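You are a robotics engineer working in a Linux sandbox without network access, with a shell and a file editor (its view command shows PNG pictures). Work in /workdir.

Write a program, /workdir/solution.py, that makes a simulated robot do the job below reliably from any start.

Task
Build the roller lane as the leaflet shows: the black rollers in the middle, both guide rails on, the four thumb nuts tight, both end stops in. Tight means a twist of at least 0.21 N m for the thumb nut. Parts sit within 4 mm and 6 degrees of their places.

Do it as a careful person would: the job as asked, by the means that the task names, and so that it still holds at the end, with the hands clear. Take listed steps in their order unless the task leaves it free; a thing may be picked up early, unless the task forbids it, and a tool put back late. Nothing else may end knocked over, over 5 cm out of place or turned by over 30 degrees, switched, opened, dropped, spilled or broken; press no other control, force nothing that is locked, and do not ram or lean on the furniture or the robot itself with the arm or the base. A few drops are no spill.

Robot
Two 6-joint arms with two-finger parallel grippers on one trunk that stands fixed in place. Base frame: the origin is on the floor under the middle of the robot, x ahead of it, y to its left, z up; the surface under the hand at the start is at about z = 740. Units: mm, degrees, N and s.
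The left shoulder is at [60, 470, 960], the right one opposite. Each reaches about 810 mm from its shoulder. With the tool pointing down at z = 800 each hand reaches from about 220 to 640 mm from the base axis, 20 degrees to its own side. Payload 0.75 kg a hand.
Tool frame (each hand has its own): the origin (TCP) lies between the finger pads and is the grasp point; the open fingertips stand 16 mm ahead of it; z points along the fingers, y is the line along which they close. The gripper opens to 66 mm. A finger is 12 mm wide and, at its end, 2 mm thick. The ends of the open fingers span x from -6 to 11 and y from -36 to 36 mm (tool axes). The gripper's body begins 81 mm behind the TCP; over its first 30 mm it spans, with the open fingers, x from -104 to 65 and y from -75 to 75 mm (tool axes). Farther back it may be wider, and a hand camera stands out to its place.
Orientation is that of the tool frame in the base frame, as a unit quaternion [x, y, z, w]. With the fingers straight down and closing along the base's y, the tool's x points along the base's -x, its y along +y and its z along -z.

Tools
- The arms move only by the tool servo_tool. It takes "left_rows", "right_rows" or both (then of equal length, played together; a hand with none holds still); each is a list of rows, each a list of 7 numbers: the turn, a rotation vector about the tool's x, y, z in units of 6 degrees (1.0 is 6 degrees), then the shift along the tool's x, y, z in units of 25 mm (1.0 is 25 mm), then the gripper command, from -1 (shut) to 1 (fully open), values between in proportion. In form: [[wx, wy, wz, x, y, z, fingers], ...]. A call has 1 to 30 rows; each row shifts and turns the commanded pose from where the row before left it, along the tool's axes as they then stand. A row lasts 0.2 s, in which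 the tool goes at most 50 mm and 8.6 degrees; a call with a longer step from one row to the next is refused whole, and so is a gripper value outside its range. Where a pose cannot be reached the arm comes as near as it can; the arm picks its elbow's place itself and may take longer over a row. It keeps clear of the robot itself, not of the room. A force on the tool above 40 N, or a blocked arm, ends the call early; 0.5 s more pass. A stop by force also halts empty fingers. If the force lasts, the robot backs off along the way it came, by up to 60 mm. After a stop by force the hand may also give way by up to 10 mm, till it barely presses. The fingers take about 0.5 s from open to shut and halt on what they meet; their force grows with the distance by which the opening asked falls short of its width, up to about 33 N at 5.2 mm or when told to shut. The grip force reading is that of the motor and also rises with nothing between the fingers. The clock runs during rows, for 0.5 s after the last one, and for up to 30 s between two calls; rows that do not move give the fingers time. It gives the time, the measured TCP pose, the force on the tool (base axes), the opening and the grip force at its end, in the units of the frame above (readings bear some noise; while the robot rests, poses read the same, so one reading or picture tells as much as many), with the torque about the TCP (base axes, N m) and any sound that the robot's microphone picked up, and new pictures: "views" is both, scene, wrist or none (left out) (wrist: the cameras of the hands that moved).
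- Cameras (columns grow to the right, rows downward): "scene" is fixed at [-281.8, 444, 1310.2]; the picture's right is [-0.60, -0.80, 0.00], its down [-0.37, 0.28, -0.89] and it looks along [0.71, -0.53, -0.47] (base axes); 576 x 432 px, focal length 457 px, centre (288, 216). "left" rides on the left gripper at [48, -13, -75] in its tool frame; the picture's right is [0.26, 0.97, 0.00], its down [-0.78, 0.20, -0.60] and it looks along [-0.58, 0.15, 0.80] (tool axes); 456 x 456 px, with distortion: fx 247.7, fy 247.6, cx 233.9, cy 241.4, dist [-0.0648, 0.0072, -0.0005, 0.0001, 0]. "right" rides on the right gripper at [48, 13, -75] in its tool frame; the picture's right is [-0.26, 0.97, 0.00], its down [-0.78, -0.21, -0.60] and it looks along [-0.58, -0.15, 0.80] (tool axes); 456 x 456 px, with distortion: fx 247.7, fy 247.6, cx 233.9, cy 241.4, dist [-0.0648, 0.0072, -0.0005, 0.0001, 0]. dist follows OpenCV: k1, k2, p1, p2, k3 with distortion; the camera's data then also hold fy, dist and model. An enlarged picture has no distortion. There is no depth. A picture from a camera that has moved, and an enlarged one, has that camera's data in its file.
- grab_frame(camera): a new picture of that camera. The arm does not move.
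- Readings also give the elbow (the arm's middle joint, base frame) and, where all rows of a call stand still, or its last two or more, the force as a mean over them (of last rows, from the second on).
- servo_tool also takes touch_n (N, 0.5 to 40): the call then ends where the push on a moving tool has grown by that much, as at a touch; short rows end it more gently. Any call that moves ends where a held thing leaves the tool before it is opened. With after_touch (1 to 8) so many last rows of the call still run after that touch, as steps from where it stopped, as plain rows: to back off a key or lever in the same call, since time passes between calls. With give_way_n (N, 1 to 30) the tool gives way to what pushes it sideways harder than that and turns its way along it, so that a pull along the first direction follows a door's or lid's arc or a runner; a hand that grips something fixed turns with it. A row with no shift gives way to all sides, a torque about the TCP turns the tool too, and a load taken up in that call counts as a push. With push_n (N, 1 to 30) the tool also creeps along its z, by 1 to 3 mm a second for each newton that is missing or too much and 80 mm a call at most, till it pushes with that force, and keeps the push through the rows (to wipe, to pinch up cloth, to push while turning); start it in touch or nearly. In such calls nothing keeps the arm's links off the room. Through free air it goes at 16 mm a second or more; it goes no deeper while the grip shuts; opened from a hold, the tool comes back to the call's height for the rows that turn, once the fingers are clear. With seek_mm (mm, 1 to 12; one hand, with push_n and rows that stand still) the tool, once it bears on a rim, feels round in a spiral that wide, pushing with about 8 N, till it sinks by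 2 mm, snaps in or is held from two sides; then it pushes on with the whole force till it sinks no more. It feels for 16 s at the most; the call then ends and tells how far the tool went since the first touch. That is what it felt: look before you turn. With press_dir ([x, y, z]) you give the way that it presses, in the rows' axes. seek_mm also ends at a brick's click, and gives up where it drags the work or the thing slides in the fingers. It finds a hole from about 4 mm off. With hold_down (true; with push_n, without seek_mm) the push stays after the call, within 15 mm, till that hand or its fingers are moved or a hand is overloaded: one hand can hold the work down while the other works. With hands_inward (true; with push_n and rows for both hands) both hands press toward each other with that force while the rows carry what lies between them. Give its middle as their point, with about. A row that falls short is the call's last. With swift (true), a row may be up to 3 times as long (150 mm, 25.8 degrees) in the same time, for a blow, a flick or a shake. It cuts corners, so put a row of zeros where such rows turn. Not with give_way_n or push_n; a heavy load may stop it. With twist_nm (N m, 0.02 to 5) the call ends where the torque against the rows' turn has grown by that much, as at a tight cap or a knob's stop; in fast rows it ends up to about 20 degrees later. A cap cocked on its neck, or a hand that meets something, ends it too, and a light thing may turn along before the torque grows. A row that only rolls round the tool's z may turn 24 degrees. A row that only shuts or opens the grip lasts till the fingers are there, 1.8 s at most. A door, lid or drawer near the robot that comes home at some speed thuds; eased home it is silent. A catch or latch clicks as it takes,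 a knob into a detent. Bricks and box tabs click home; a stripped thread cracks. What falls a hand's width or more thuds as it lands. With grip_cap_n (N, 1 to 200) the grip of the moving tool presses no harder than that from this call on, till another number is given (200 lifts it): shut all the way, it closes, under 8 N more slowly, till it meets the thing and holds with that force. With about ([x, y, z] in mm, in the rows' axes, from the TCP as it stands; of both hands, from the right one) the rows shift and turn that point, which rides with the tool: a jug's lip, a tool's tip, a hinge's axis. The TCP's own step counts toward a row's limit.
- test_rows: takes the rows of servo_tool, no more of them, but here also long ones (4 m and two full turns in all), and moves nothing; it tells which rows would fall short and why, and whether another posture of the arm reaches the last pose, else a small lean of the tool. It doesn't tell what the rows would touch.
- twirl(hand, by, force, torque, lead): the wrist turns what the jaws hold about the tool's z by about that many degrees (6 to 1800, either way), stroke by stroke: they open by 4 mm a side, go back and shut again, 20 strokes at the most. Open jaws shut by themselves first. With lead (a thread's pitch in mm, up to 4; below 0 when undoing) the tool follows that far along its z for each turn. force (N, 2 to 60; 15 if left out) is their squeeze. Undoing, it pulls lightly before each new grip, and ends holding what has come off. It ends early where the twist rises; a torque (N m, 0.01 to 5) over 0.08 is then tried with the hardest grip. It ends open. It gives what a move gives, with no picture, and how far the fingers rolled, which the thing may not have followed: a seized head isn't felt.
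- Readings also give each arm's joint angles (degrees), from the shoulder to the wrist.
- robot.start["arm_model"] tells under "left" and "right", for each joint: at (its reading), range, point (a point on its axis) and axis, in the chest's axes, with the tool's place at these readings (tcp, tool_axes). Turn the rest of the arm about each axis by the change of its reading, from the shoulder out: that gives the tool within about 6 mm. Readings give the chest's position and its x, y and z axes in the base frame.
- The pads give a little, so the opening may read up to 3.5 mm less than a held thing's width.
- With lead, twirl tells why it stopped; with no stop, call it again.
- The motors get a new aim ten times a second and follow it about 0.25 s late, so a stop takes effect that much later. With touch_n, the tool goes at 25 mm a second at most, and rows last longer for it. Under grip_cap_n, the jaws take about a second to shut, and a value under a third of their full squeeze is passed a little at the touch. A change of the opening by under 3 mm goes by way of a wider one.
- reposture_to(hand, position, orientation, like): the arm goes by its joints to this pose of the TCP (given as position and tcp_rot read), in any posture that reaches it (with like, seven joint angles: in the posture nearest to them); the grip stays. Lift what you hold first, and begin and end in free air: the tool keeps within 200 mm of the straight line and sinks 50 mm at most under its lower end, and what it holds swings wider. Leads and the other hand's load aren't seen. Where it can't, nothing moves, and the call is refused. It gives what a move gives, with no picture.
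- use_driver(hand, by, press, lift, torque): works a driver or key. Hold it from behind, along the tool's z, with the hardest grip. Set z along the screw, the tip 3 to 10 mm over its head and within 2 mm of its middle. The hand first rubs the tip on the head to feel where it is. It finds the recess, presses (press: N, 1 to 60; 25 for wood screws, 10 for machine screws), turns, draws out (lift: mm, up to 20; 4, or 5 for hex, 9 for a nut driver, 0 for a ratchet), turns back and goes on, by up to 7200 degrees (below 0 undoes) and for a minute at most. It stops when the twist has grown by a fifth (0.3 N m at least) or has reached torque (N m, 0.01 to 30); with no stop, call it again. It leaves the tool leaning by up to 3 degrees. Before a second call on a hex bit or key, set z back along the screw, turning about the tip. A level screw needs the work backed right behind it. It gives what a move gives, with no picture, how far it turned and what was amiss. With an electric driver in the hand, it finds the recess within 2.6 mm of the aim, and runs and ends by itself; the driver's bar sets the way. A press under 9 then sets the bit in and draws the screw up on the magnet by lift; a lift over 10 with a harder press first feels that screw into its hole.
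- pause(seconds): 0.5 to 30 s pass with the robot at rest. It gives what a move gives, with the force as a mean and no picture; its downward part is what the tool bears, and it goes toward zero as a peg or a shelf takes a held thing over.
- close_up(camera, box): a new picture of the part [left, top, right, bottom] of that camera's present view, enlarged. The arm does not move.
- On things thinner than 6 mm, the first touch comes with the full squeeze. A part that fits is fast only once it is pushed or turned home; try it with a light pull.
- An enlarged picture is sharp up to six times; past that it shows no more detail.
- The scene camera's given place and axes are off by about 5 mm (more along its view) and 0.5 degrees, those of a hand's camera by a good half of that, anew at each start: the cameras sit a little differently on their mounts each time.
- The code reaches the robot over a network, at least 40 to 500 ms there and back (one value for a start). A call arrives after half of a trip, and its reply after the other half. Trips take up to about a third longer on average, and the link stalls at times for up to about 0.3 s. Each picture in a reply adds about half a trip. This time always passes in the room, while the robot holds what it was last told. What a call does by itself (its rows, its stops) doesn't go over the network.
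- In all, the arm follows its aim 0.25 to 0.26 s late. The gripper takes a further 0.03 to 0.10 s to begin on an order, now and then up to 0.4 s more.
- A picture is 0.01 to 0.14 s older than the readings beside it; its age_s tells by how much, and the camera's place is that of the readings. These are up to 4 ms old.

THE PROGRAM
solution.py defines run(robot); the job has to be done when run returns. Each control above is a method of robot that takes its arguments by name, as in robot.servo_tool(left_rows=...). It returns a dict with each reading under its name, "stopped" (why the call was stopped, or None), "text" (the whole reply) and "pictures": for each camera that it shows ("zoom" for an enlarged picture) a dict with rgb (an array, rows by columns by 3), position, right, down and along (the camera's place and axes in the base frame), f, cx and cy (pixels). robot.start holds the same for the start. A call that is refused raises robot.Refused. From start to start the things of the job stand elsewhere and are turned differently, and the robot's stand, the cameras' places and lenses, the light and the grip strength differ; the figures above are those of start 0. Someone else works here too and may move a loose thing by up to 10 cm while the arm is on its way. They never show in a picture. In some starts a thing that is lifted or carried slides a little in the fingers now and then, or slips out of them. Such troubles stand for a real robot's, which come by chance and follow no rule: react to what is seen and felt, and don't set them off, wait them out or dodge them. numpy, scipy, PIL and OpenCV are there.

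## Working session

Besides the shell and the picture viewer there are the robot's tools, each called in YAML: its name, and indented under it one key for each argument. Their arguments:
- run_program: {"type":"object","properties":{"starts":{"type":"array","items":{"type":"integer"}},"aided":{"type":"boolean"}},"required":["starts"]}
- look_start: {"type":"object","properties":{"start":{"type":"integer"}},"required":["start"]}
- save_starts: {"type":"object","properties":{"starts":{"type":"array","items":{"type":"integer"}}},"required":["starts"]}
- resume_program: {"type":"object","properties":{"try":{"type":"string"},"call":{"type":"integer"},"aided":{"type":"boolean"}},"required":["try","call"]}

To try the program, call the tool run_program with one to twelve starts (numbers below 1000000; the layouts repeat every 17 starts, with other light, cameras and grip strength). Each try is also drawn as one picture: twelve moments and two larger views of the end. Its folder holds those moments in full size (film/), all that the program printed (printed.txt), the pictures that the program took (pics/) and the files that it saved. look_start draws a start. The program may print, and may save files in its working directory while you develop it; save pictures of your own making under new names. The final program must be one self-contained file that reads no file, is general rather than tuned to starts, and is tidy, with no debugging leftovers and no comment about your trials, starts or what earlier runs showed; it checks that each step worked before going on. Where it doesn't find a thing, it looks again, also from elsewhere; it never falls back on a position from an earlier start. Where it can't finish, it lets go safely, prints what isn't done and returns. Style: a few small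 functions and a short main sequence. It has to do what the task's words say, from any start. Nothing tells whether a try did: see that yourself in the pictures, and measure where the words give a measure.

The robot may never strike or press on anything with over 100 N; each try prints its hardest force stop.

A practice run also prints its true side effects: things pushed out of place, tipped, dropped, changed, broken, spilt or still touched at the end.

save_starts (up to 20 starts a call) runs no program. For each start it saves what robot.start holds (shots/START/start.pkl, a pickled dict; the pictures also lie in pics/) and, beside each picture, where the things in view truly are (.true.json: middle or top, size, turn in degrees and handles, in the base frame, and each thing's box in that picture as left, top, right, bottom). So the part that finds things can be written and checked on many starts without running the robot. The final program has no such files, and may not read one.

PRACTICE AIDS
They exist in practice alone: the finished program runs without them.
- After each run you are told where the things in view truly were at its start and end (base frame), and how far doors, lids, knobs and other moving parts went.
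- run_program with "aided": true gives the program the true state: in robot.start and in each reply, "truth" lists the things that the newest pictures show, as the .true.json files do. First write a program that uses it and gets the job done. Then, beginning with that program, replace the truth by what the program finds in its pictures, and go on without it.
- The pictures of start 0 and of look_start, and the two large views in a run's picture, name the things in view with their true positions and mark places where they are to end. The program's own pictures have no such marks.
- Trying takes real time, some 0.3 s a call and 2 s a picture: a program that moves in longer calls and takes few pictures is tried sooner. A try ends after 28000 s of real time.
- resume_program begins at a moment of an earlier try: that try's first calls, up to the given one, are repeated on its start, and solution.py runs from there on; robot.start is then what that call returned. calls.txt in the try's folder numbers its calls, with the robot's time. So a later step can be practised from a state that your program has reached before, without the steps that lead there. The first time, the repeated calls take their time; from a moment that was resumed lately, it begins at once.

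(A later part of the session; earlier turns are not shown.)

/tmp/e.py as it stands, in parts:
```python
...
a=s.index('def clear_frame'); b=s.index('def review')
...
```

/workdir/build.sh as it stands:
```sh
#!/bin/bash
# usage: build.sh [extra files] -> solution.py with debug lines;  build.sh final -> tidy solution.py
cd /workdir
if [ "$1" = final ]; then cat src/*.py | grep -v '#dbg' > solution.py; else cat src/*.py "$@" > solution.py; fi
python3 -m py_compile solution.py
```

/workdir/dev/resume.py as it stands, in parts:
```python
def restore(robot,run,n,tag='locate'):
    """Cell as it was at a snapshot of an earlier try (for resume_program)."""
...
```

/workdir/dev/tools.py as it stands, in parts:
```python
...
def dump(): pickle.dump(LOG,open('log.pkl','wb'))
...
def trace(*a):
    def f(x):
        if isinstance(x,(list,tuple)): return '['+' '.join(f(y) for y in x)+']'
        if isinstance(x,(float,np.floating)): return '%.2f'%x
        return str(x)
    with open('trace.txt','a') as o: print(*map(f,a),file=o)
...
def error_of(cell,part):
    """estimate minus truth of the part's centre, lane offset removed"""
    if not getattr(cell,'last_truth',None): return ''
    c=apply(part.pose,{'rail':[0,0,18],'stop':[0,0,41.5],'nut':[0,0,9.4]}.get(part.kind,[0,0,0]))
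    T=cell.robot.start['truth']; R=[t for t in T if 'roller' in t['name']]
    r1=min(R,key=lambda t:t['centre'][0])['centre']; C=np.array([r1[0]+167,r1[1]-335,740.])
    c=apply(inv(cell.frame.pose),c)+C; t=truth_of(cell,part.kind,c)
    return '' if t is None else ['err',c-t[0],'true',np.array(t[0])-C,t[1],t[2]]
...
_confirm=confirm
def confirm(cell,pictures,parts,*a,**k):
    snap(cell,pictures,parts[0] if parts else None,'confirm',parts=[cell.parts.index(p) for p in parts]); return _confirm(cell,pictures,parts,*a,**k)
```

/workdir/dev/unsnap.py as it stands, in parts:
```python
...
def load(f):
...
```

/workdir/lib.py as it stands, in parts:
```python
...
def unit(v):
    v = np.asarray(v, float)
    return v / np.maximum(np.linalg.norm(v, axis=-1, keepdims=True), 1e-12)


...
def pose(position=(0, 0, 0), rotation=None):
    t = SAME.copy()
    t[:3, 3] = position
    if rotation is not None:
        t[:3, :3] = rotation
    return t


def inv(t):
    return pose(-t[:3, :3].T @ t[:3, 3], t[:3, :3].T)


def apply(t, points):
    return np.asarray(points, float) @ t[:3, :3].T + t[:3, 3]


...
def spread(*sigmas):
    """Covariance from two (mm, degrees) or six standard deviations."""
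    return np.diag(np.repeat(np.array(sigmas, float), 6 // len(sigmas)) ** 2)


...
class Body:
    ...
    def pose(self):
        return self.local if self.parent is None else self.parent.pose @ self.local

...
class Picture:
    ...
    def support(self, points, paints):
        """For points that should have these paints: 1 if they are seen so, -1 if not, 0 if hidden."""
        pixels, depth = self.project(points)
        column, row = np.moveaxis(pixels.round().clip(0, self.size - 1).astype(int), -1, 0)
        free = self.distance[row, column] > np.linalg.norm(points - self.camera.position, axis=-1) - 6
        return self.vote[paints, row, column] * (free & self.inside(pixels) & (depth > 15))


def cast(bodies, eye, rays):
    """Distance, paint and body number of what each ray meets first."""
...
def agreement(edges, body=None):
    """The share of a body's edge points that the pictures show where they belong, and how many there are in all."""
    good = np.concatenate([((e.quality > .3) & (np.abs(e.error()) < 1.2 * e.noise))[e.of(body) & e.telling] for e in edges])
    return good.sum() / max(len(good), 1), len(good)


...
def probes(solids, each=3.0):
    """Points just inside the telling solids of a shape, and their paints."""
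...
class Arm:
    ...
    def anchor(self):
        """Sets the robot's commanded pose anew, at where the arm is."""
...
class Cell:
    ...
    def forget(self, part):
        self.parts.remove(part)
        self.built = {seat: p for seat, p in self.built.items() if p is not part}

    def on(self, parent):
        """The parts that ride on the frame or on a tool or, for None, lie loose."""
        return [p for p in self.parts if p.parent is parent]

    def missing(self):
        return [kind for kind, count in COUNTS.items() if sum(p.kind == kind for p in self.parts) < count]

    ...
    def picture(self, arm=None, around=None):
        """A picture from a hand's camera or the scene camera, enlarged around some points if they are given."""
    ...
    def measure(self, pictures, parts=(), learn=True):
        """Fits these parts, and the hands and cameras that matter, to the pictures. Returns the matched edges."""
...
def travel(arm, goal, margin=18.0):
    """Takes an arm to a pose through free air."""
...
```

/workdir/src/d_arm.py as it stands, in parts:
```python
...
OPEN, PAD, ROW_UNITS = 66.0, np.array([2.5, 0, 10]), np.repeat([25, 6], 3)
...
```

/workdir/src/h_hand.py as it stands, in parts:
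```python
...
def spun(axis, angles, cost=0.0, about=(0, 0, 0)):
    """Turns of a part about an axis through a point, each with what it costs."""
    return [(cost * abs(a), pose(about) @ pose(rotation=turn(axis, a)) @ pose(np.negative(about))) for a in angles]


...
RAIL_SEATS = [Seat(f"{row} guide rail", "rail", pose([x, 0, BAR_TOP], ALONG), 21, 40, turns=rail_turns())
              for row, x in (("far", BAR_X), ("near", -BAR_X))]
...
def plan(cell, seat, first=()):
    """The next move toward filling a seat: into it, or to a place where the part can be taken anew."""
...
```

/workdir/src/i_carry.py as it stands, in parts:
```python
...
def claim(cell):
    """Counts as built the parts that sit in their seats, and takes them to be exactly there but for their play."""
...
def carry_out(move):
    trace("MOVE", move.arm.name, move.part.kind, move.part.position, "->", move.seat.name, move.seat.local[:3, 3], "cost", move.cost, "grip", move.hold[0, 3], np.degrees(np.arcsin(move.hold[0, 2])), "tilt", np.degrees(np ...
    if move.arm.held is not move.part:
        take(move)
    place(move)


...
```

```bash
cd /workdir && python3 - <<'E'
import sys; sys.path.insert(0,'/workdir/dev'); from ed import sub
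sub('d_','''        self.width, self.held, self.played, self.squeeze = OPEN, None, 0, 0.0
''','''        self.width, self.held, self.played = OPEN, None, 0
''')
sub('d_','''        self.opening, self.torque, self.squeeze = get("opening"), get("ft_torque"), max(self.squeeze, get("finger_force"))
''','''        self.opening, self.torque = get("opening"), get("ft_torque")
        self.cell.squeeze = max(self.cell.squeeze, get("finger_force"))
''')
sub('e_','''        self.setbacks, self.dice = 0, np.random.default_rng(0)
''','''        self.setbacks, self.dice, self.squeeze = 0, np.random.default_rng(0), 20.0
''')
sub('h_','''    for cost, hold in [(0.0, inv(part.local))] if held else seat.grips:
''','''    firm = [(cost, hold) for cost, hold in seat.grips if abs(apply(hold, PAD)[0]) * mass < LEVERAGE * cell.squeeze]
    for cost, hold in [(0.0, inv(part.local))] if held else firm:
''')
sub('h_','''FLIPS = spun(Z, (0, 180))
''','''# The load (kg) times its lever (mm) that the pads keep from turning, for each newton of squeeze.
LEVERAGE = .5
FLIPS = spun(Z, (0, 180))
''')
sub('h_','(0, -30, 30, -55, -75, -90, -99)','(0, -30, 30, -55, -65, -75, -83, -90, -99)')
sub('h_','(5, 9, 12, 14, 16, 17, 18, 19, 20, 22)','(5, 9, 12, 14, 16, 18, 20, 22, 24, 26, 28)')
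E
cat > dev/x_roll.py <<'E'

def run(robot):
    import glob
    n=max(k for k in (int(f.split('_')[-2]) for f in glob.glob('/workdir/runs/025_start103/snap_*_confirm.pkl')) if k<=252)
    cell=restore(robot,'025_start103',n,'confirm'); claim(cell)
    class Fixed(Cell):
        squeeze=property(lambda s:20.0,lambda s,v:None)
    cell.__class__=Fixed
    try: carry_out(plan(cell,RAIL_SEATS[0]))
    except Exception:
        import traceback; print(traceback.format_exc())
    dump()
E
./build.sh dev/tools.py dev/resume.py dev/x_roll.py; ls runs/025_start103/snap_02[3-6]*; grep -n -A45 "^MOVE right rail.*call 252" runs/025_start103/trace.txt | cut -c1-150
```

```text
runs/025_start103/snap_0244_locate.pkl
runs/025_start103/snap_0252_confirm.pkl
runs/025_start103/snap_0257_confirm.pkl
runs/025_start103/snap_0260_confirm.pkl
190:MOVE right rail [385.33 -42.95 740.75] -> far guide rail [90.  0. 60.] cost 14.47 grip -94.51 40.00 tilt 22.00 call 252
191-travel left 18 0.00 [ 0.64 -0.   -0.   -0.14 -0.38  0.62]
192-travel right 25 0.00 [-0.26 -0.11 -0.3  -0.73  0.03  0.33]
193-sight rail [-0.42  0.34 -0.78  0.06  1.1  -0.21] [1.00 109] [err [-0.49  0.17 -0.04] true [-212.   10.   18.] -93.00 0]
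194-sight rail [ 0.31  0.37 -0.28  0.02  0.11  0.1 ] [0.99 111] [err [-0.83  0.53 -0.32] true [-212.   10.   18.] -93.00 0]
195-gripped rail [ 0.08 -1.16 -0.46  0.62  0.31  0.01] 5.50
196-travel right 24 0.00 [-0.03  0.41 -0.88 -1.05  0.68  0.32]
197-travel left 24 0.00 [ 0.14 -0.55  0.74 -0.22 -0.51  0.11]
198-locate rail [ 0.73  0.45 -1.88  0.88  0.1   0.19] [[0.98 113] [0.80 89] [0.85 143]]
199-in hand [err [ 1.47  1.33 -0.18] true [ 84.  -2. 118.] -89.00 22]
200-   down 34.0 h 33.6 lag -0.9 stalls 0 [0.41 0.5  1.21 0.51]
201-   down 29.7 h 24.8 lag -0.4 stalls 0 [1.18 0.59 1.77 0.6 ]
202-   down 29.7 h 23.9 lag -4.9 stalls 0 [-0.04  0.45 -0.54  0.45]
203-   down 27.2 h 24.3 lag -5.8 stalls 0 [-0.8   0.34 -1.3   0.34]
204-   down 27.2 h 23.1 lag -3.0 stalls 0 [ 1.13 -1.04  1.97 -1.04]
205-   down 27.2 h 20.7 lag -4.1 stalls 0 [-0.77  2.87 -1.5   2.87]
206-   down 24.7 h 19.1 lag -4.1 stalls 0 [-1.02  1.58 -1.73  1.58]
207-   down 22.2 h 19.1 lag -4.1 stalls 0 [-0.59 -0.92 -0.68 -0.92]
208-   down 19.7 h 12.7 lag -4.1 stalls 0 [ 0.6  -0.3  -0.15 -0.29]
209-   down 17.2 h 13.2 lag -4.1 stalls 0 [ 0.07  0.38 -0.38  0.38]
210-   down 14.7 h 11.0 lag -4.1 stalls 0 [ 0.33  0.33 -0.94  0.33]
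211-   down 12.2 h 9.5 lag -4.1 stalls 0 [-0.07  0.59 -1.57  0.6 ]
212-   down 9.7 h 6.9 lag -4.1 stalls 0 [-0.43  0.33 -0.94  0.33]
213-   down 7.2 h 4.9 lag -4.1 stalls 0 [-0.66 -0.66 -0.04 -0.66]
214-   down 4.7 h 2.9 lag -4.1 stalls 0 [-0.66 -0.45  0.31 -0.45]
215-   down 2.2 h 1.7 lag -4.1 stalls 0 [-0.8  -0.55  0.05 -0.55]
216-   down -0.3 h 1.3 lag -4.1 stalls 0 [-0.84 -0.86 -0.09 -0.86]
217-   down -2.5 h 0.2 lag -4.1 stalls 0 [-0.86 -1.11 -0.27 -1.1 ]
218-locate rail [ 0.44 -0.15 -0.63  0.21  0.06 -0.14] [[0.86 74] [0.86 87] [0.84 116]]
219-PLACED far guide rail [0.68 -1.48 0.22] [err [ 1.22  0.46 -0.63] true [89.  0. 78.] -90.00 0]
220-MOVE right rail [456.33 -76.37 739.43] -> near guide rail [-90.   0.  60.] cost 0.78 grip -0.17 15.00 tilt 0.00 call 296
221-travel left 24 0.00 [ 0.53  0.45  0.06  0.05 -0.66  0.68]
222-travel right 15 0.00 [-0.2  -0.13 -0.06 -0.07  0.1  -0.3 ]
223-sight rail [-0.18  0.69  0.75 -0.13  0.33 -0.01] [1.00 128] [err [0.13 1.03 0.18] true [-142.  -24.   18.] -87.00 0]
224-sight rail [-0.12  0.02 -0.36 -0.01 -0.1   0.07] [1.00 132] [err [ 0.12  0.88 -0.18] true [-142.  -24.   18.] -87.00 0]
225-gripped rail [ 0.79  0.46  0.11  0.2   0.09 -0.08] 5.60
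226-travel right 23 0.00 [-0.11 -0.39  0.58 -0.31 -0.39 -0.39]
227-travel left 16 0.00 [ 0.06 -0.44  0.41  0.17  0.07  0.26]
228-locate rail [-0.79 -0.41  0.35  1.15 -0.53 -0.15] [[0.86 92] [0.76 192] [0.75 174]]
229-in hand [err [ 0.61 -0.39  0.05] true [-88.  -2. 119.] -90.00 1]
230-   down 34.0 h 34.5 lag -2.0 stalls 0 [-1.74  0.19 -0.92  0.19]
231-   down 29.2 h 27.1 lag 0.6 stalls 0 [1.57 0.55 1.69 0.55]
232-   down 26.7 h 26.0 lag -2.1 stalls 0 [1.92 0.64 2.13 0.64]
233-   down 26.7 h 24.6 lag -0.7 stalls 0 [0.3  0.46 0.17 0.46]
234-   down 24.2 h 24.1 lag -2.2 stalls 0 [-0.57  0.03 -0.87  0.03]
235-   down 24.2 h 23.8 lag -0.1 stalls 0 [-0.67 -0.07 -0.97 -0.07]
```

resume_program:
  try: "025_start103"
  call: 252
  aided: true

```text
start 103: the program ran to its end; ended at 478 s after 47 calls; force stops 0; side effects: track rail is still touched; picture: runs/030_start103/film.png
truly, at the start (base frame, mm): short steel roller middle [428.0, 285.0, 771.0], turned 180.0 degrees; short rubber roller middle [584.0, 285.0, 771.0], turned 180.0 degrees; short rubber roller middle [662.0, 285.0, 771.0], turned 180.0 degrees; short steel roller middle [506.0, 285.0, 771.0], turned 180.0 degrees; guide rail middle [383.0, -40.0, 758.0], turned -93.0 degrees; guide rail middle [453.0, -74.0, 758.0], turned -87.0 degrees; end stop middle [602.0, -390.0, 786.0], turned 0.0 degrees; end stop middle [658.0, -390.0, 786.0], turned 0.0 degrees; thumb nut middle [384.0, -428.0, 749.0], turned 161.0 degrees; thumb nut middle [401.0, -523.0, 749.0], turned -93.0 degrees; thumb nut middle [373.0, -269.0, 749.0], turned -75.0 degrees; thumb nut middle [454.0, -281.0, 749.0], turned -3.0 degrees
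truly, at the end (base frame, mm): short steel roller middle [595.0, 62.0, 794.0], turned -90.0 degrees; short rubber roller middle [593.0, -88.0, 794.0], turned 90.0 degrees; short rubber roller middle [593.0, -13.0, 794.0], turned -90.0 degrees; short steel roller middle [595.0, -162.0, 794.0], turned 90.0 degrees; guide rail middle [677.0, -51.0, 830.0], turned -90.0 degrees; guide rail middle [453.0, -74.0, 758.0], turned -87.0 degrees; end stop middle [602.0, -390.0, 786.0], turned 0.0 degrees; end stop middle [658.0, -390.0, 786.0], turned 0.0 degrees; thumb nut middle [384.0, -428.0, 749.0], turned 161.0 degrees; thumb nut middle [401.0, -523.0, 749.0], turned -93.0 degrees; thumb nut middle [373.0, -269.0, 749.0], turned -75.0 degrees; thumb nut middle [454.0, -281.0, 749.0], turned -3.0 degrees; leaflet middle [857.0, 62.0, 873.0], turned -88.0 degrees
Traceback (most recent call last):
  File "solution.py", line 2051, in run
    try: carry_out(plan(cell,RAIL_SEATS[0]))
         ~~~~~~~~~^^^^^^^^^^^^^^^^^^^^^^^^^^
  File "solution.py", line 1706, in carry_out
    place(move)
    ~~~~~^^^^^^
  File "solution.py", line 1688, in place
    raise Trouble(f"the {part.kind} does not go in")
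<run_path>.Trouble: the rail does not go in
```

```bash
cd /workdir && cut -c1-170 runs/030_start103/trace.txt; ls runs/030_start103/film runs/030_start103/*.jpg
```

```text
MOVE right rail [385.33 -42.95 740.75] -> far guide rail [90.  0. 60.] cost 16.86 grip -69.51 40.00 tilt 26.00 call 3
travel left 18 0.00 [ 0.24 -0.05  0.04 -0.08 -0.05  0.1 ]
travel right 25 0.00 [-0.2  -0.1  -0.18 -0.29  0.07 -0.19]
sight rail [-0.34  0.28 -0.81 -0.03  1.19 -0.19] [1.00 106] [err [-0.45  0.27 -0.07] true [-212.   10.   18.] -93.00 0]
sight rail [ 0.42  0.16 -0.24  0.11 -0.01 -0.01] [1.00 113] [err [-0.56  0.69 -0.31] true [-212.   10.   18.] -93.00 0]
gripped rail [-0.46 -1.03 -0.03  0.45  0.19 -0.38] 5.60
travel right 23 0.00 [ 0.04 -0.16  0.62 -0.44 -0.11 -0.09]
travel left 24 0.00 [-0.28 -0.03 -0.34  0.12  0.4  -0.46]
locate rail [ 1.63 -0.52 -0.94  0.66 -0.11 -0.04] [[0.57 98] [0.64 86] [0.84 150]]
in hand [err [ 1.98  1.28 -0.19] true [ 82.   0. 119.] -89.00 26]
   down 35.9 h 34.1 lag -6.7 stalls 0 [ 0.52 -0.04  1.   -0.04]
   down 31.3 h 27.3 lag -1.7 stalls 0 [0.35 0.94 0.63 0.94]
   down 28.8 h 26.8 lag -4.0 stalls 0 [-0.54  0.41 -2.07  0.42]
   down 28.8 h 25.5 lag -2.0 stalls 0 [-0.02  0.45 -1.51  0.45]
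   down 28.8 h 23.1 lag -3.3 stalls 0 [ 1.45 -0.01  2.68 -0.01]
   down 28.8 h 22.9 lag -5.7 stalls 0 [ 0.49 -0.72  0.43 -0.72]
   down 28.8 h 22.2 lag -5.7 stalls 0 [-0.25  0.88 -1.31  0.89]
   down 28.8 h 19.9 lag -5.7 stalls 0 [1.32 0.19 1.63 0.21]
   down 26.3 h 19.8 lag -5.7 stalls 0 [-0.25  0.29 -0.75  0.29]
   down 23.8 h 20.7 lag -5.7 stalls 0 [-1.24  0.06 -1.77  0.07]
   down 21.3 h 17.5 lag -5.7 stalls 0 [-0.39 -0.06 -1.32 -0.05]
   down 18.8 h 13.6 lag -5.7 stalls 0 [ 0.37 -0.22 -0.63 -0.22]
   down 16.3 h 12.2 lag -5.7 stalls 0 [ 0.56 -0.52  0.4  -0.52]
   down 13.8 h 11.3 lag -5.7 stalls 0 [ 0.6  -1.34  0.44 -1.34]
   down 11.3 h 10.7 lag -5.7 stalls 0 [-0.24 -1.17 -0.62 -1.17]
   down 8.8 h 8.8 lag -5.7 stalls 0 [-0.52 -1.11 -1.14 -1.1 ]
   down 6.5 h 8.8 lag -5.7 stalls 1 [-0.8  -1.29 -0.87 -1.29]
   down 6.5 h 8.4 lag -5.7 stalls 2 [-0.67 -0.22 -1.84 -0.2 ]
   down 6.1 h 8.2 lag -5.7 stalls 3 [-0.72 -0.27 -1.66 -0.26]
   down 5.9 h 8.4 lag -5.7 stalls 4 [-1.01 -0.62 -1.16 -0.6 ]
   down 6.2 h 7.9 lag -5.7 stalls 5 [-0.42  0.07 -2.14  0.08]
   down 5.6 h 8.1 lag -5.7 stalls 6 [-0.46  0.03 -0.55  0.03]
   down 5.9 h 8.2 lag -5.7 stalls 7 [-0.39 -0.14 -1.37 -0.13]
   down 5.9 h 7.9 lag -5.7 stalls 8 [-0.44  0.08 -0.76  0.08]
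runs/030_start103/ov_0008_0.jpg
runs/030_start103/ov_0011_0.jpg
runs/030_start103/ov_0022_0.jpg
runs/030_start103/ov_0022_1.jpg
runs/030_start103/ov_0022_2.jpg

runs/030_start103/film:
00_0s.png
01_30s.png
02_53s.png
03_85s.png
04_107s.png
05_145s.png
06_177s.png
07_223s.png
08_266s.png
09_331s.png
10_391s.png
11_478s.png
```

```bash
cd /workdir && python3 - <<'E'
import sys; sys.path.insert(0,'/workdir/dev'); from ed import sub
sub('i_','''    while height() > seat.depth + 2.5 * (stalls > 0):
''','''    while height() > seat.depth + (stalls > 0) * (11 if seat in RAIL_SEATS else 2.5):
''')
E
./build.sh dev/tools.py dev/resume.py dev/x_roll.py
```

```text
(no output)
```

resume_program:
  try: "025_start103"
  call: 252
  aided: true

```text
start 103: the program ran to its end; ended at 454 s after 45 calls; force stops 0; side effects: none; picture: runs/031_start103/film.png
truly, at the start (base frame, mm): short steel roller middle [428.0, 285.0, 771.0], turned 180.0 degrees; short rubber roller middle [584.0, 285.0, 771.0], turned 180.0 degrees; short rubber roller middle [662.0, 285.0, 771.0], turned 180.0 degrees; short steel roller middle [506.0, 285.0, 771.0], turned 180.0 degrees; guide rail middle [383.0, -40.0, 758.0], turned -93.0 degrees; guide rail middle [453.0, -74.0, 758.0], turned -87.0 degrees; end stop middle [602.0, -390.0, 786.0], turned 0.0 degrees; end stop middle [658.0, -390.0, 786.0], turned 0.0 degrees; thumb nut middle [384.0, -428.0, 749.0], turned 161.0 degrees; thumb nut middle [401.0, -523.0, 749.0], turned -93.0 degrees; thumb nut middle [373.0, -269.0, 749.0], turned -75.0 degrees; thumb nut middle [454.0, -281.0, 749.0], turned -3.0 degrees
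truly, at the end (base frame, mm): short steel roller middle [595.0, 62.0, 794.0], turned -90.0 degrees; short rubber roller middle [593.0, -88.0, 794.0], turned 90.0 degrees; short rubber roller middle [593.0, -13.0, 794.0], turned -90.0 degrees; short steel roller middle [595.0, -162.0, 794.0], turned 90.0 degrees; guide rail middle [684.0, -51.0, 818.0], turned -90.0 degrees; guide rail middle [453.0, -74.0, 758.0], turned -87.0 degrees; end stop middle [602.0, -390.0, 786.0], turned 0.0 degrees; end stop middle [658.0, -390.0, 786.0], turned 0.0 degrees; thumb nut middle [384.0, -428.0, 749.0], turned 161.0 degrees; thumb nut middle [401.0, -523.0, 749.0], turned -93.0 degrees; thumb nut middle [373.0, -269.0, 749.0], turned -75.0 degrees; thumb nut middle [454.0, -281.0, 749.0], turned -3.0 degrees; leaflet middle [857.0, 62.0, 873.0], turned -88.0 degrees
```

```bash
cd /workdir && cut -c1-170 runs/031_start103/trace.txt | tail -12; ls runs/031_start103/*.jpg
```

```text
   down 27.4 h 20.5 lag -4.6 stalls 0 [ 0.88 -0.69  0.7  -0.69]
   down 24.9 h 20.4 lag -4.6 stalls 0 [ 0.17 -0.63  0.23 -0.63]
   down 22.4 h 17.2 lag -4.6 stalls 0 [-1.44  0.78 -1.66  0.78]
   down 19.9 h 16.9 lag -4.6 stalls 0 [-1.59  0.25 -2.35  0.26]
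   down 17.4 h 13.6 lag -4.6 stalls 0 [ 0.34  0.06 -0.68  0.06]
   down 14.9 h 11.7 lag -4.6 stalls 0 [ 0.36 -0.01 -0.58 -0.01]
   down 12.4 h 10.8 lag -4.6 stalls 0 [ 0.44  0.15 -0.31  0.15]
   down 9.9 h 9.1 lag -4.6 stalls 0 [-0.59 -0.01 -1.37 -0.  ]
   down 7.4 h 9.0 lag -4.6 stalls 0 [-0.89 -0.22 -1.63 -0.22]
   down 5.6 h 9.0 lag -4.6 stalls 1 [-0.79 -0.22 -1.54 -0.22]
locate rail [-0.25  0.64 -0.39  0.63  0.02 -0.05] [[0.88 80] [0.80 116] [0.88 114]]
PLACED far guide rail [0.81 -1.33 0.63] [err [ 0.55  0.76 -0.39] true [89. -1. 78.] -90.00 0]
runs/031_start103/ov_0008_0.jpg
runs/031_start103/ov_0010_0.jpg
runs/031_start103/ov_0021_0.jpg
runs/031_start103/ov_0021_1.jpg
runs/031_start103/ov_0021_2.jpg
runs/031_start103/ov_0045_0.jpg
runs/031_start103/ov_0045_1.jpg
runs/031_start103/ov_0045_2.jpg
```

```bash
cd /workdir && python3 - <<'E'
import sys; sys.path.insert(0,'/workdir/dev'); from ed import sub
sub('g_','''def discover(cell, pictures, kind):''','''def painted(pictures, part):
    """How well the pictures show the paints that a part turns toward them, from -1 to 1."""
    points = apply(part.pose, probes(part.solids, 20)[0])
    votes = np.concatenate([p.support(points, cast([part], p.camera.position, unit(points - p.camera.position))[1]) for p in pictures])
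    return votes.sum() / max(np.count_nonzero(votes), 1)


def discover(cell, pictures, kind):''')
sub('g_','''            trace("   candidate", kind, rank, part.position, agreement(edges, part))  #dbg''','''            trace("   candidate", kind, rank, part.position, agreement(edges, part), painted(pictures, part))  #dbg''')
sub('g_','''found.append((agreement(edges, part)[0] - .1 * (rank > 0), len(found), part))''','''found.append((agreement(edges, part)[0] + painted(pictures, part) - .2 * (rank > 0), len(found), part))''')
E
./build.sh dev/tools.py; cp solution.py lib.py
cat > dev/t_disc.py <<'E'
from unsnap import *
import glob,time
def tr(*a):
    if a[0].strip() in('candidate','lengthwise'): print('   ',*[np.round(x,2) if not isinstance(x,(str,list)) else x for x in a[1:]])
if os.environ.get('V'): S.trace=tr
for run in sys.argv[1:]:
    for f in sorted(glob.glob(f'/workdir/runs/{run}/snap_00[0-9][0-9]_confirm.pkl')):
        cell,pics,part,d=load(f)
        if len(pics)<2 or cell.built or not cell.on(None): continue
        for p in cell.on(None): cell.forget(p)
        t=time.time()
        for kind in cell.missing():
            while kind in cell.missing() and S.discover(cell,pics,kind): pass
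        S.confirm(cell,pics,cell.on(None))
        print(f[14:],'%.0fs'%(time.time()-t),[(p.kind,round(p.pose[2,2],1),np.round(np.linalg.norm(S.error_of(cell,p)[1]),1)) for p in cell.on(None)])
        break
E
cd dev; V=1 python3 t_disc.py 025_start102
```

```text
    rail 0 [343.04  -6.17 739.88] [  1. 123.] 1.0
    rail 1 [322.53 -63.56 751.23] [ 0.18 93.  ] 0.53
    nut 0 [ 285.61 -454.26  740.45] [ 1. 63.] 1.0
    nut 1 [ 274.07 -460.53  753.57] [ 0.56 18.  ] 0.97
    nut 2 [ 285.48 -454.06  760.04] [ 1. 55.] 0.39
    nut 0 [ 341.69 -308.83  744.74] [ 0.95 40.  ] 1.0
    nut 1 [ 330.37 -316.1   759.24] [ 0.81 16.  ] 0.72
    nut 2 [ 342.24 -306.76  764.52] [ 0.96 25.  ] 0.34
    nut 0 [ 343.7  -357.53  744.75] [ 1. 45.] 1.0
    nut 1 [ 333.78 -363.71  758.01] [ 0.83 18.  ] 0.72
    nut 2 [ 344.34 -356.24  764.1 ] [ 1. 32.] 0.37
    nut 0 [ 346.1  -243.94  739.4 ] [ 0.96 25.  ] 0.98
    nut 1 [ 357.95 -251.56  752.36] [0.75 8.  ] 0.74
    nut 2 [ 347.11 -240.49  758.27] [ 0.88 16.  ] 0.28
025_start102/snap_0028_confirm.pkl 7s [('rail', np.float64(1.0), np.float64(0.2)), ('nut', np.float64(1.0), np.float64(1.1)), ('nut', np.float64(1.0), np.float64(1.3)), ('nut', np.float64(1.0), np.float64(1.4)), ('nut', np.float64(1.0), np.float64(0.5))]
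```

```bash
cd /workdir && python3 - <<'E'
import sys; sys.path.insert(0,'/workdir/dev'); from ed import sub
sub('g_','''def confirm(cell, pictures, parts):
    """Corrects the places of these parts and forgets those that the pictures deny. Returns the matched edges."""
    for part in parts:
        part.cov = spread(2.5, 2.5, 1, 1, 1, 1.5)
    edges = cell.measure(pictures, parts)
    for part in parts:
        share, count = agreement(edges, part)
        if count >= 12 and share < .4:
''','''def confirm(cell, pictures, parts, glimpsed=()):
    """Corrects the places of some parts and forgets those that the pictures deny. Returns the matched edges."""
    for part in [*parts, *glimpsed]:
        part.cov = spread(2.5, 2.5, 1, 1, 1, 1.5)
    edges = cell.measure(pictures, [*parts, *glimpsed])
    for part in [*parts, *glimpsed]:
        share, count = agreement(edges, part)
        if count >= 12 and share < (.15 if part in glimpsed else .4):
''')
sub('i_','''confirm(cell, [cell.picture(arm)], [part] + near)''','''confirm(cell, [cell.picture(arm)], [part], near)''')
sub('f_','''def travel(arm, goal, margin=18.0):
    """Takes an arm to a pose through free air."""
    if arm.played > 200:
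        arm.anchor()
    obstacles = arm.cell.obstacles(arm)
''','''def travel(arm, goal):
    """Takes an arm to a pose through free air."""
    if arm.played > 200:
        arm.anchor()
    obstacles, margin = arm.cell.obstacles(arm), 28 if arm.held and arm.held.kind == "rail" else 18
''')
E
./build.sh dev/tools.py; cp solution.py lib.py; cd dev; (timeout 560 python3 fake.py 1 2 3 4 5 6 7 8 > /tmp/f1.txt 2>&1 & timeout 560 python3 fake.py 13 10 12 14 15 16 0 9 > /tmp/f2.txt 2>&1; wait); cat /tmp/f1.txt /tmp/f2.txt; grep -hE "TROUBLE|CRASH" /tmp/fake/*/trace.txt | head; for n in 1 3 13 2 8; do echo == $n; grep -E "^MOVE" /tmp/fake/$n/trace.txt | grep -vE "nut|stop" | sed -E 's/\[[^]]*\]//g'; done
```

```text
1 The roller lane is built.
2 The roller lane is built.
3 The roller lane is built.
4 The roller lane is built.
5 The roller lane is built.
6 The roller lane is built.
7 The roller lane is built.
8 The roller lane is built.
13 The roller lane is built.
10 The roller lane is built.
12 The roller lane is built.
14 The roller lane is built.
15 The roller lane is built.
16 The roller lane is built.
0 The roller lane is built.
9 The roller lane is built.
== 1
MOVE left steel  -> hand  cost 2.42 grip -18.86 36.00 tilt 0.00 call 18
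MOVE right steel  -> steel roller 1  cost 2.06 grip -16.78 24.00 tilt 0.00 call 30
MOVE left black  -> hand  cost 3.17 grip -18.86 36.00 tilt 0.00 call 65
MOVE right black  -> black roller 2  cost 2.64 grip -16.78 24.00 tilt 8.00 call 79
MOVE left black  -> black roller 3  cost 3.40 grip -1.78 24.00 tilt 40.00 call 114
MOVE left steel  -> steel roller 4  cost 1.00 grip -1.78 24.00 tilt 24.00 call 151
MOVE right rail  -> far guide rail  cost 13.44 grip -69.51 40.00 tilt 22.00 call 193
MOVE right rail  -> near guide rail  cost 0.18 grip -0.17 15.00 tilt 0.00 call 230
== 3
MOVE left steel  -> hand  cost 2.42 grip -18.86 36.00 tilt 0.00 call 18
MOVE right steel  -> steel roller 1  cost 2.07 grip -16.78 24.00 tilt 0.00 call 30
MOVE left black  -> hand  cost 3.18 grip -18.86 36.00 tilt 0.00 call 65
MOVE right black  -> black roller 2  cost 2.65 grip -16.78 24.00 tilt 8.00 call 79
MOVE left black  -> black roller 3  cost 3.41 grip -1.78 24.00 tilt 40.00 call 114
MOVE left steel  -> steel roller 4  cost 1.00 grip -1.78 24.00 tilt 24.00 call 151
MOVE right rail  -> far guide rail  cost 13.28 grip -69.51 40.00 tilt 22.00 call 193
MOVE right rail  -> near guide rail  cost 0.17 grip 6.49 -25.00 tilt 0.00 call 229
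== 13
MOVE left steel  -> hand  cost 3.06 grip -18.86 36.00 tilt 0.00 call 47
MOVE right steel  -> steel roller 1  cost 2.53 grip -16.78 24.00 tilt 24.00 call 60
MOVE left black  -> black roller 2  cost 1.93 grip -14.63 12.00 tilt 48.00 call 97
MOVE left black  -> black roller 3  cost 1.70 grip -1.78 24.00 tilt 16.00 call 132
MOVE left steel  -> steel roller 4  cost 0.33 grip 5.00 -15.00 tilt 0.00 call 169
MOVE left rail  -> far guide rail  cost 13.93 grip -69.51 40.00 tilt 22.00 call 216
MOVE left rail  -> near guide rail  cost 1.73 grip -0.17 15.00 tilt 0.00 call 253
== 2
MOVE left steel  -> hand  cost 2.08 grip -18.86 36.00 tilt 0.00 call 18
MOVE right steel  -> steel roller 1  cost 1.98 grip -3.86 36.00 tilt 0.00 call 29
MOVE left black  -> hand  cost 2.04 grip -18.86 36.00 tilt 0.00 call 66
MOVE right black  -> black roller 2  cost 1.87 grip -3.86 36.00 tilt 0.00 call 81
MOVE left black  -> black roller 3  cost 2.73 grip -14.63 12.00 tilt 48.00 call 117
MOVE left steel  -> steel roller 4  cost 0.88 grip 0.37 12.00 tilt 40.00 call 154
MOVE right rail  -> far guide rail  cost 2.55 grip -59.51 40.00 tilt 5.00 call 198
MOVE right rail  -> near guide rail  cost 0.00 grip 2.50 0.00 tilt 0.00 call 234
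== 8
MOVE left steel  -> hand  cost 2.06 grip -18.86 36.00 tilt 0.00 call 18
MOVE right steel  -> steel roller 1  cost 1.87 grip -3.86 36.00 tilt 0.00 call 30
MOVE left black  -> black roller 2  cost 1.50 grip 0.37 12.00 tilt 48.00 call 66
MOVE left black  -> black roller 3  cost 1.12 grip -1.78 24.00 tilt 16.00 call 104
MOVE left steel  -> steel roller 4  cost 0.16 grip 5.00 -15.00 tilt 0.00 call 141
MOVE left rail  -> far guide rail  cost 6.61 grip -70.76 48.00 tilt 12.00 call 190
MOVE right rail  -> near guide rail  cost 0.13 grip -0.17 15.00 tilt 0.00 call 227
```

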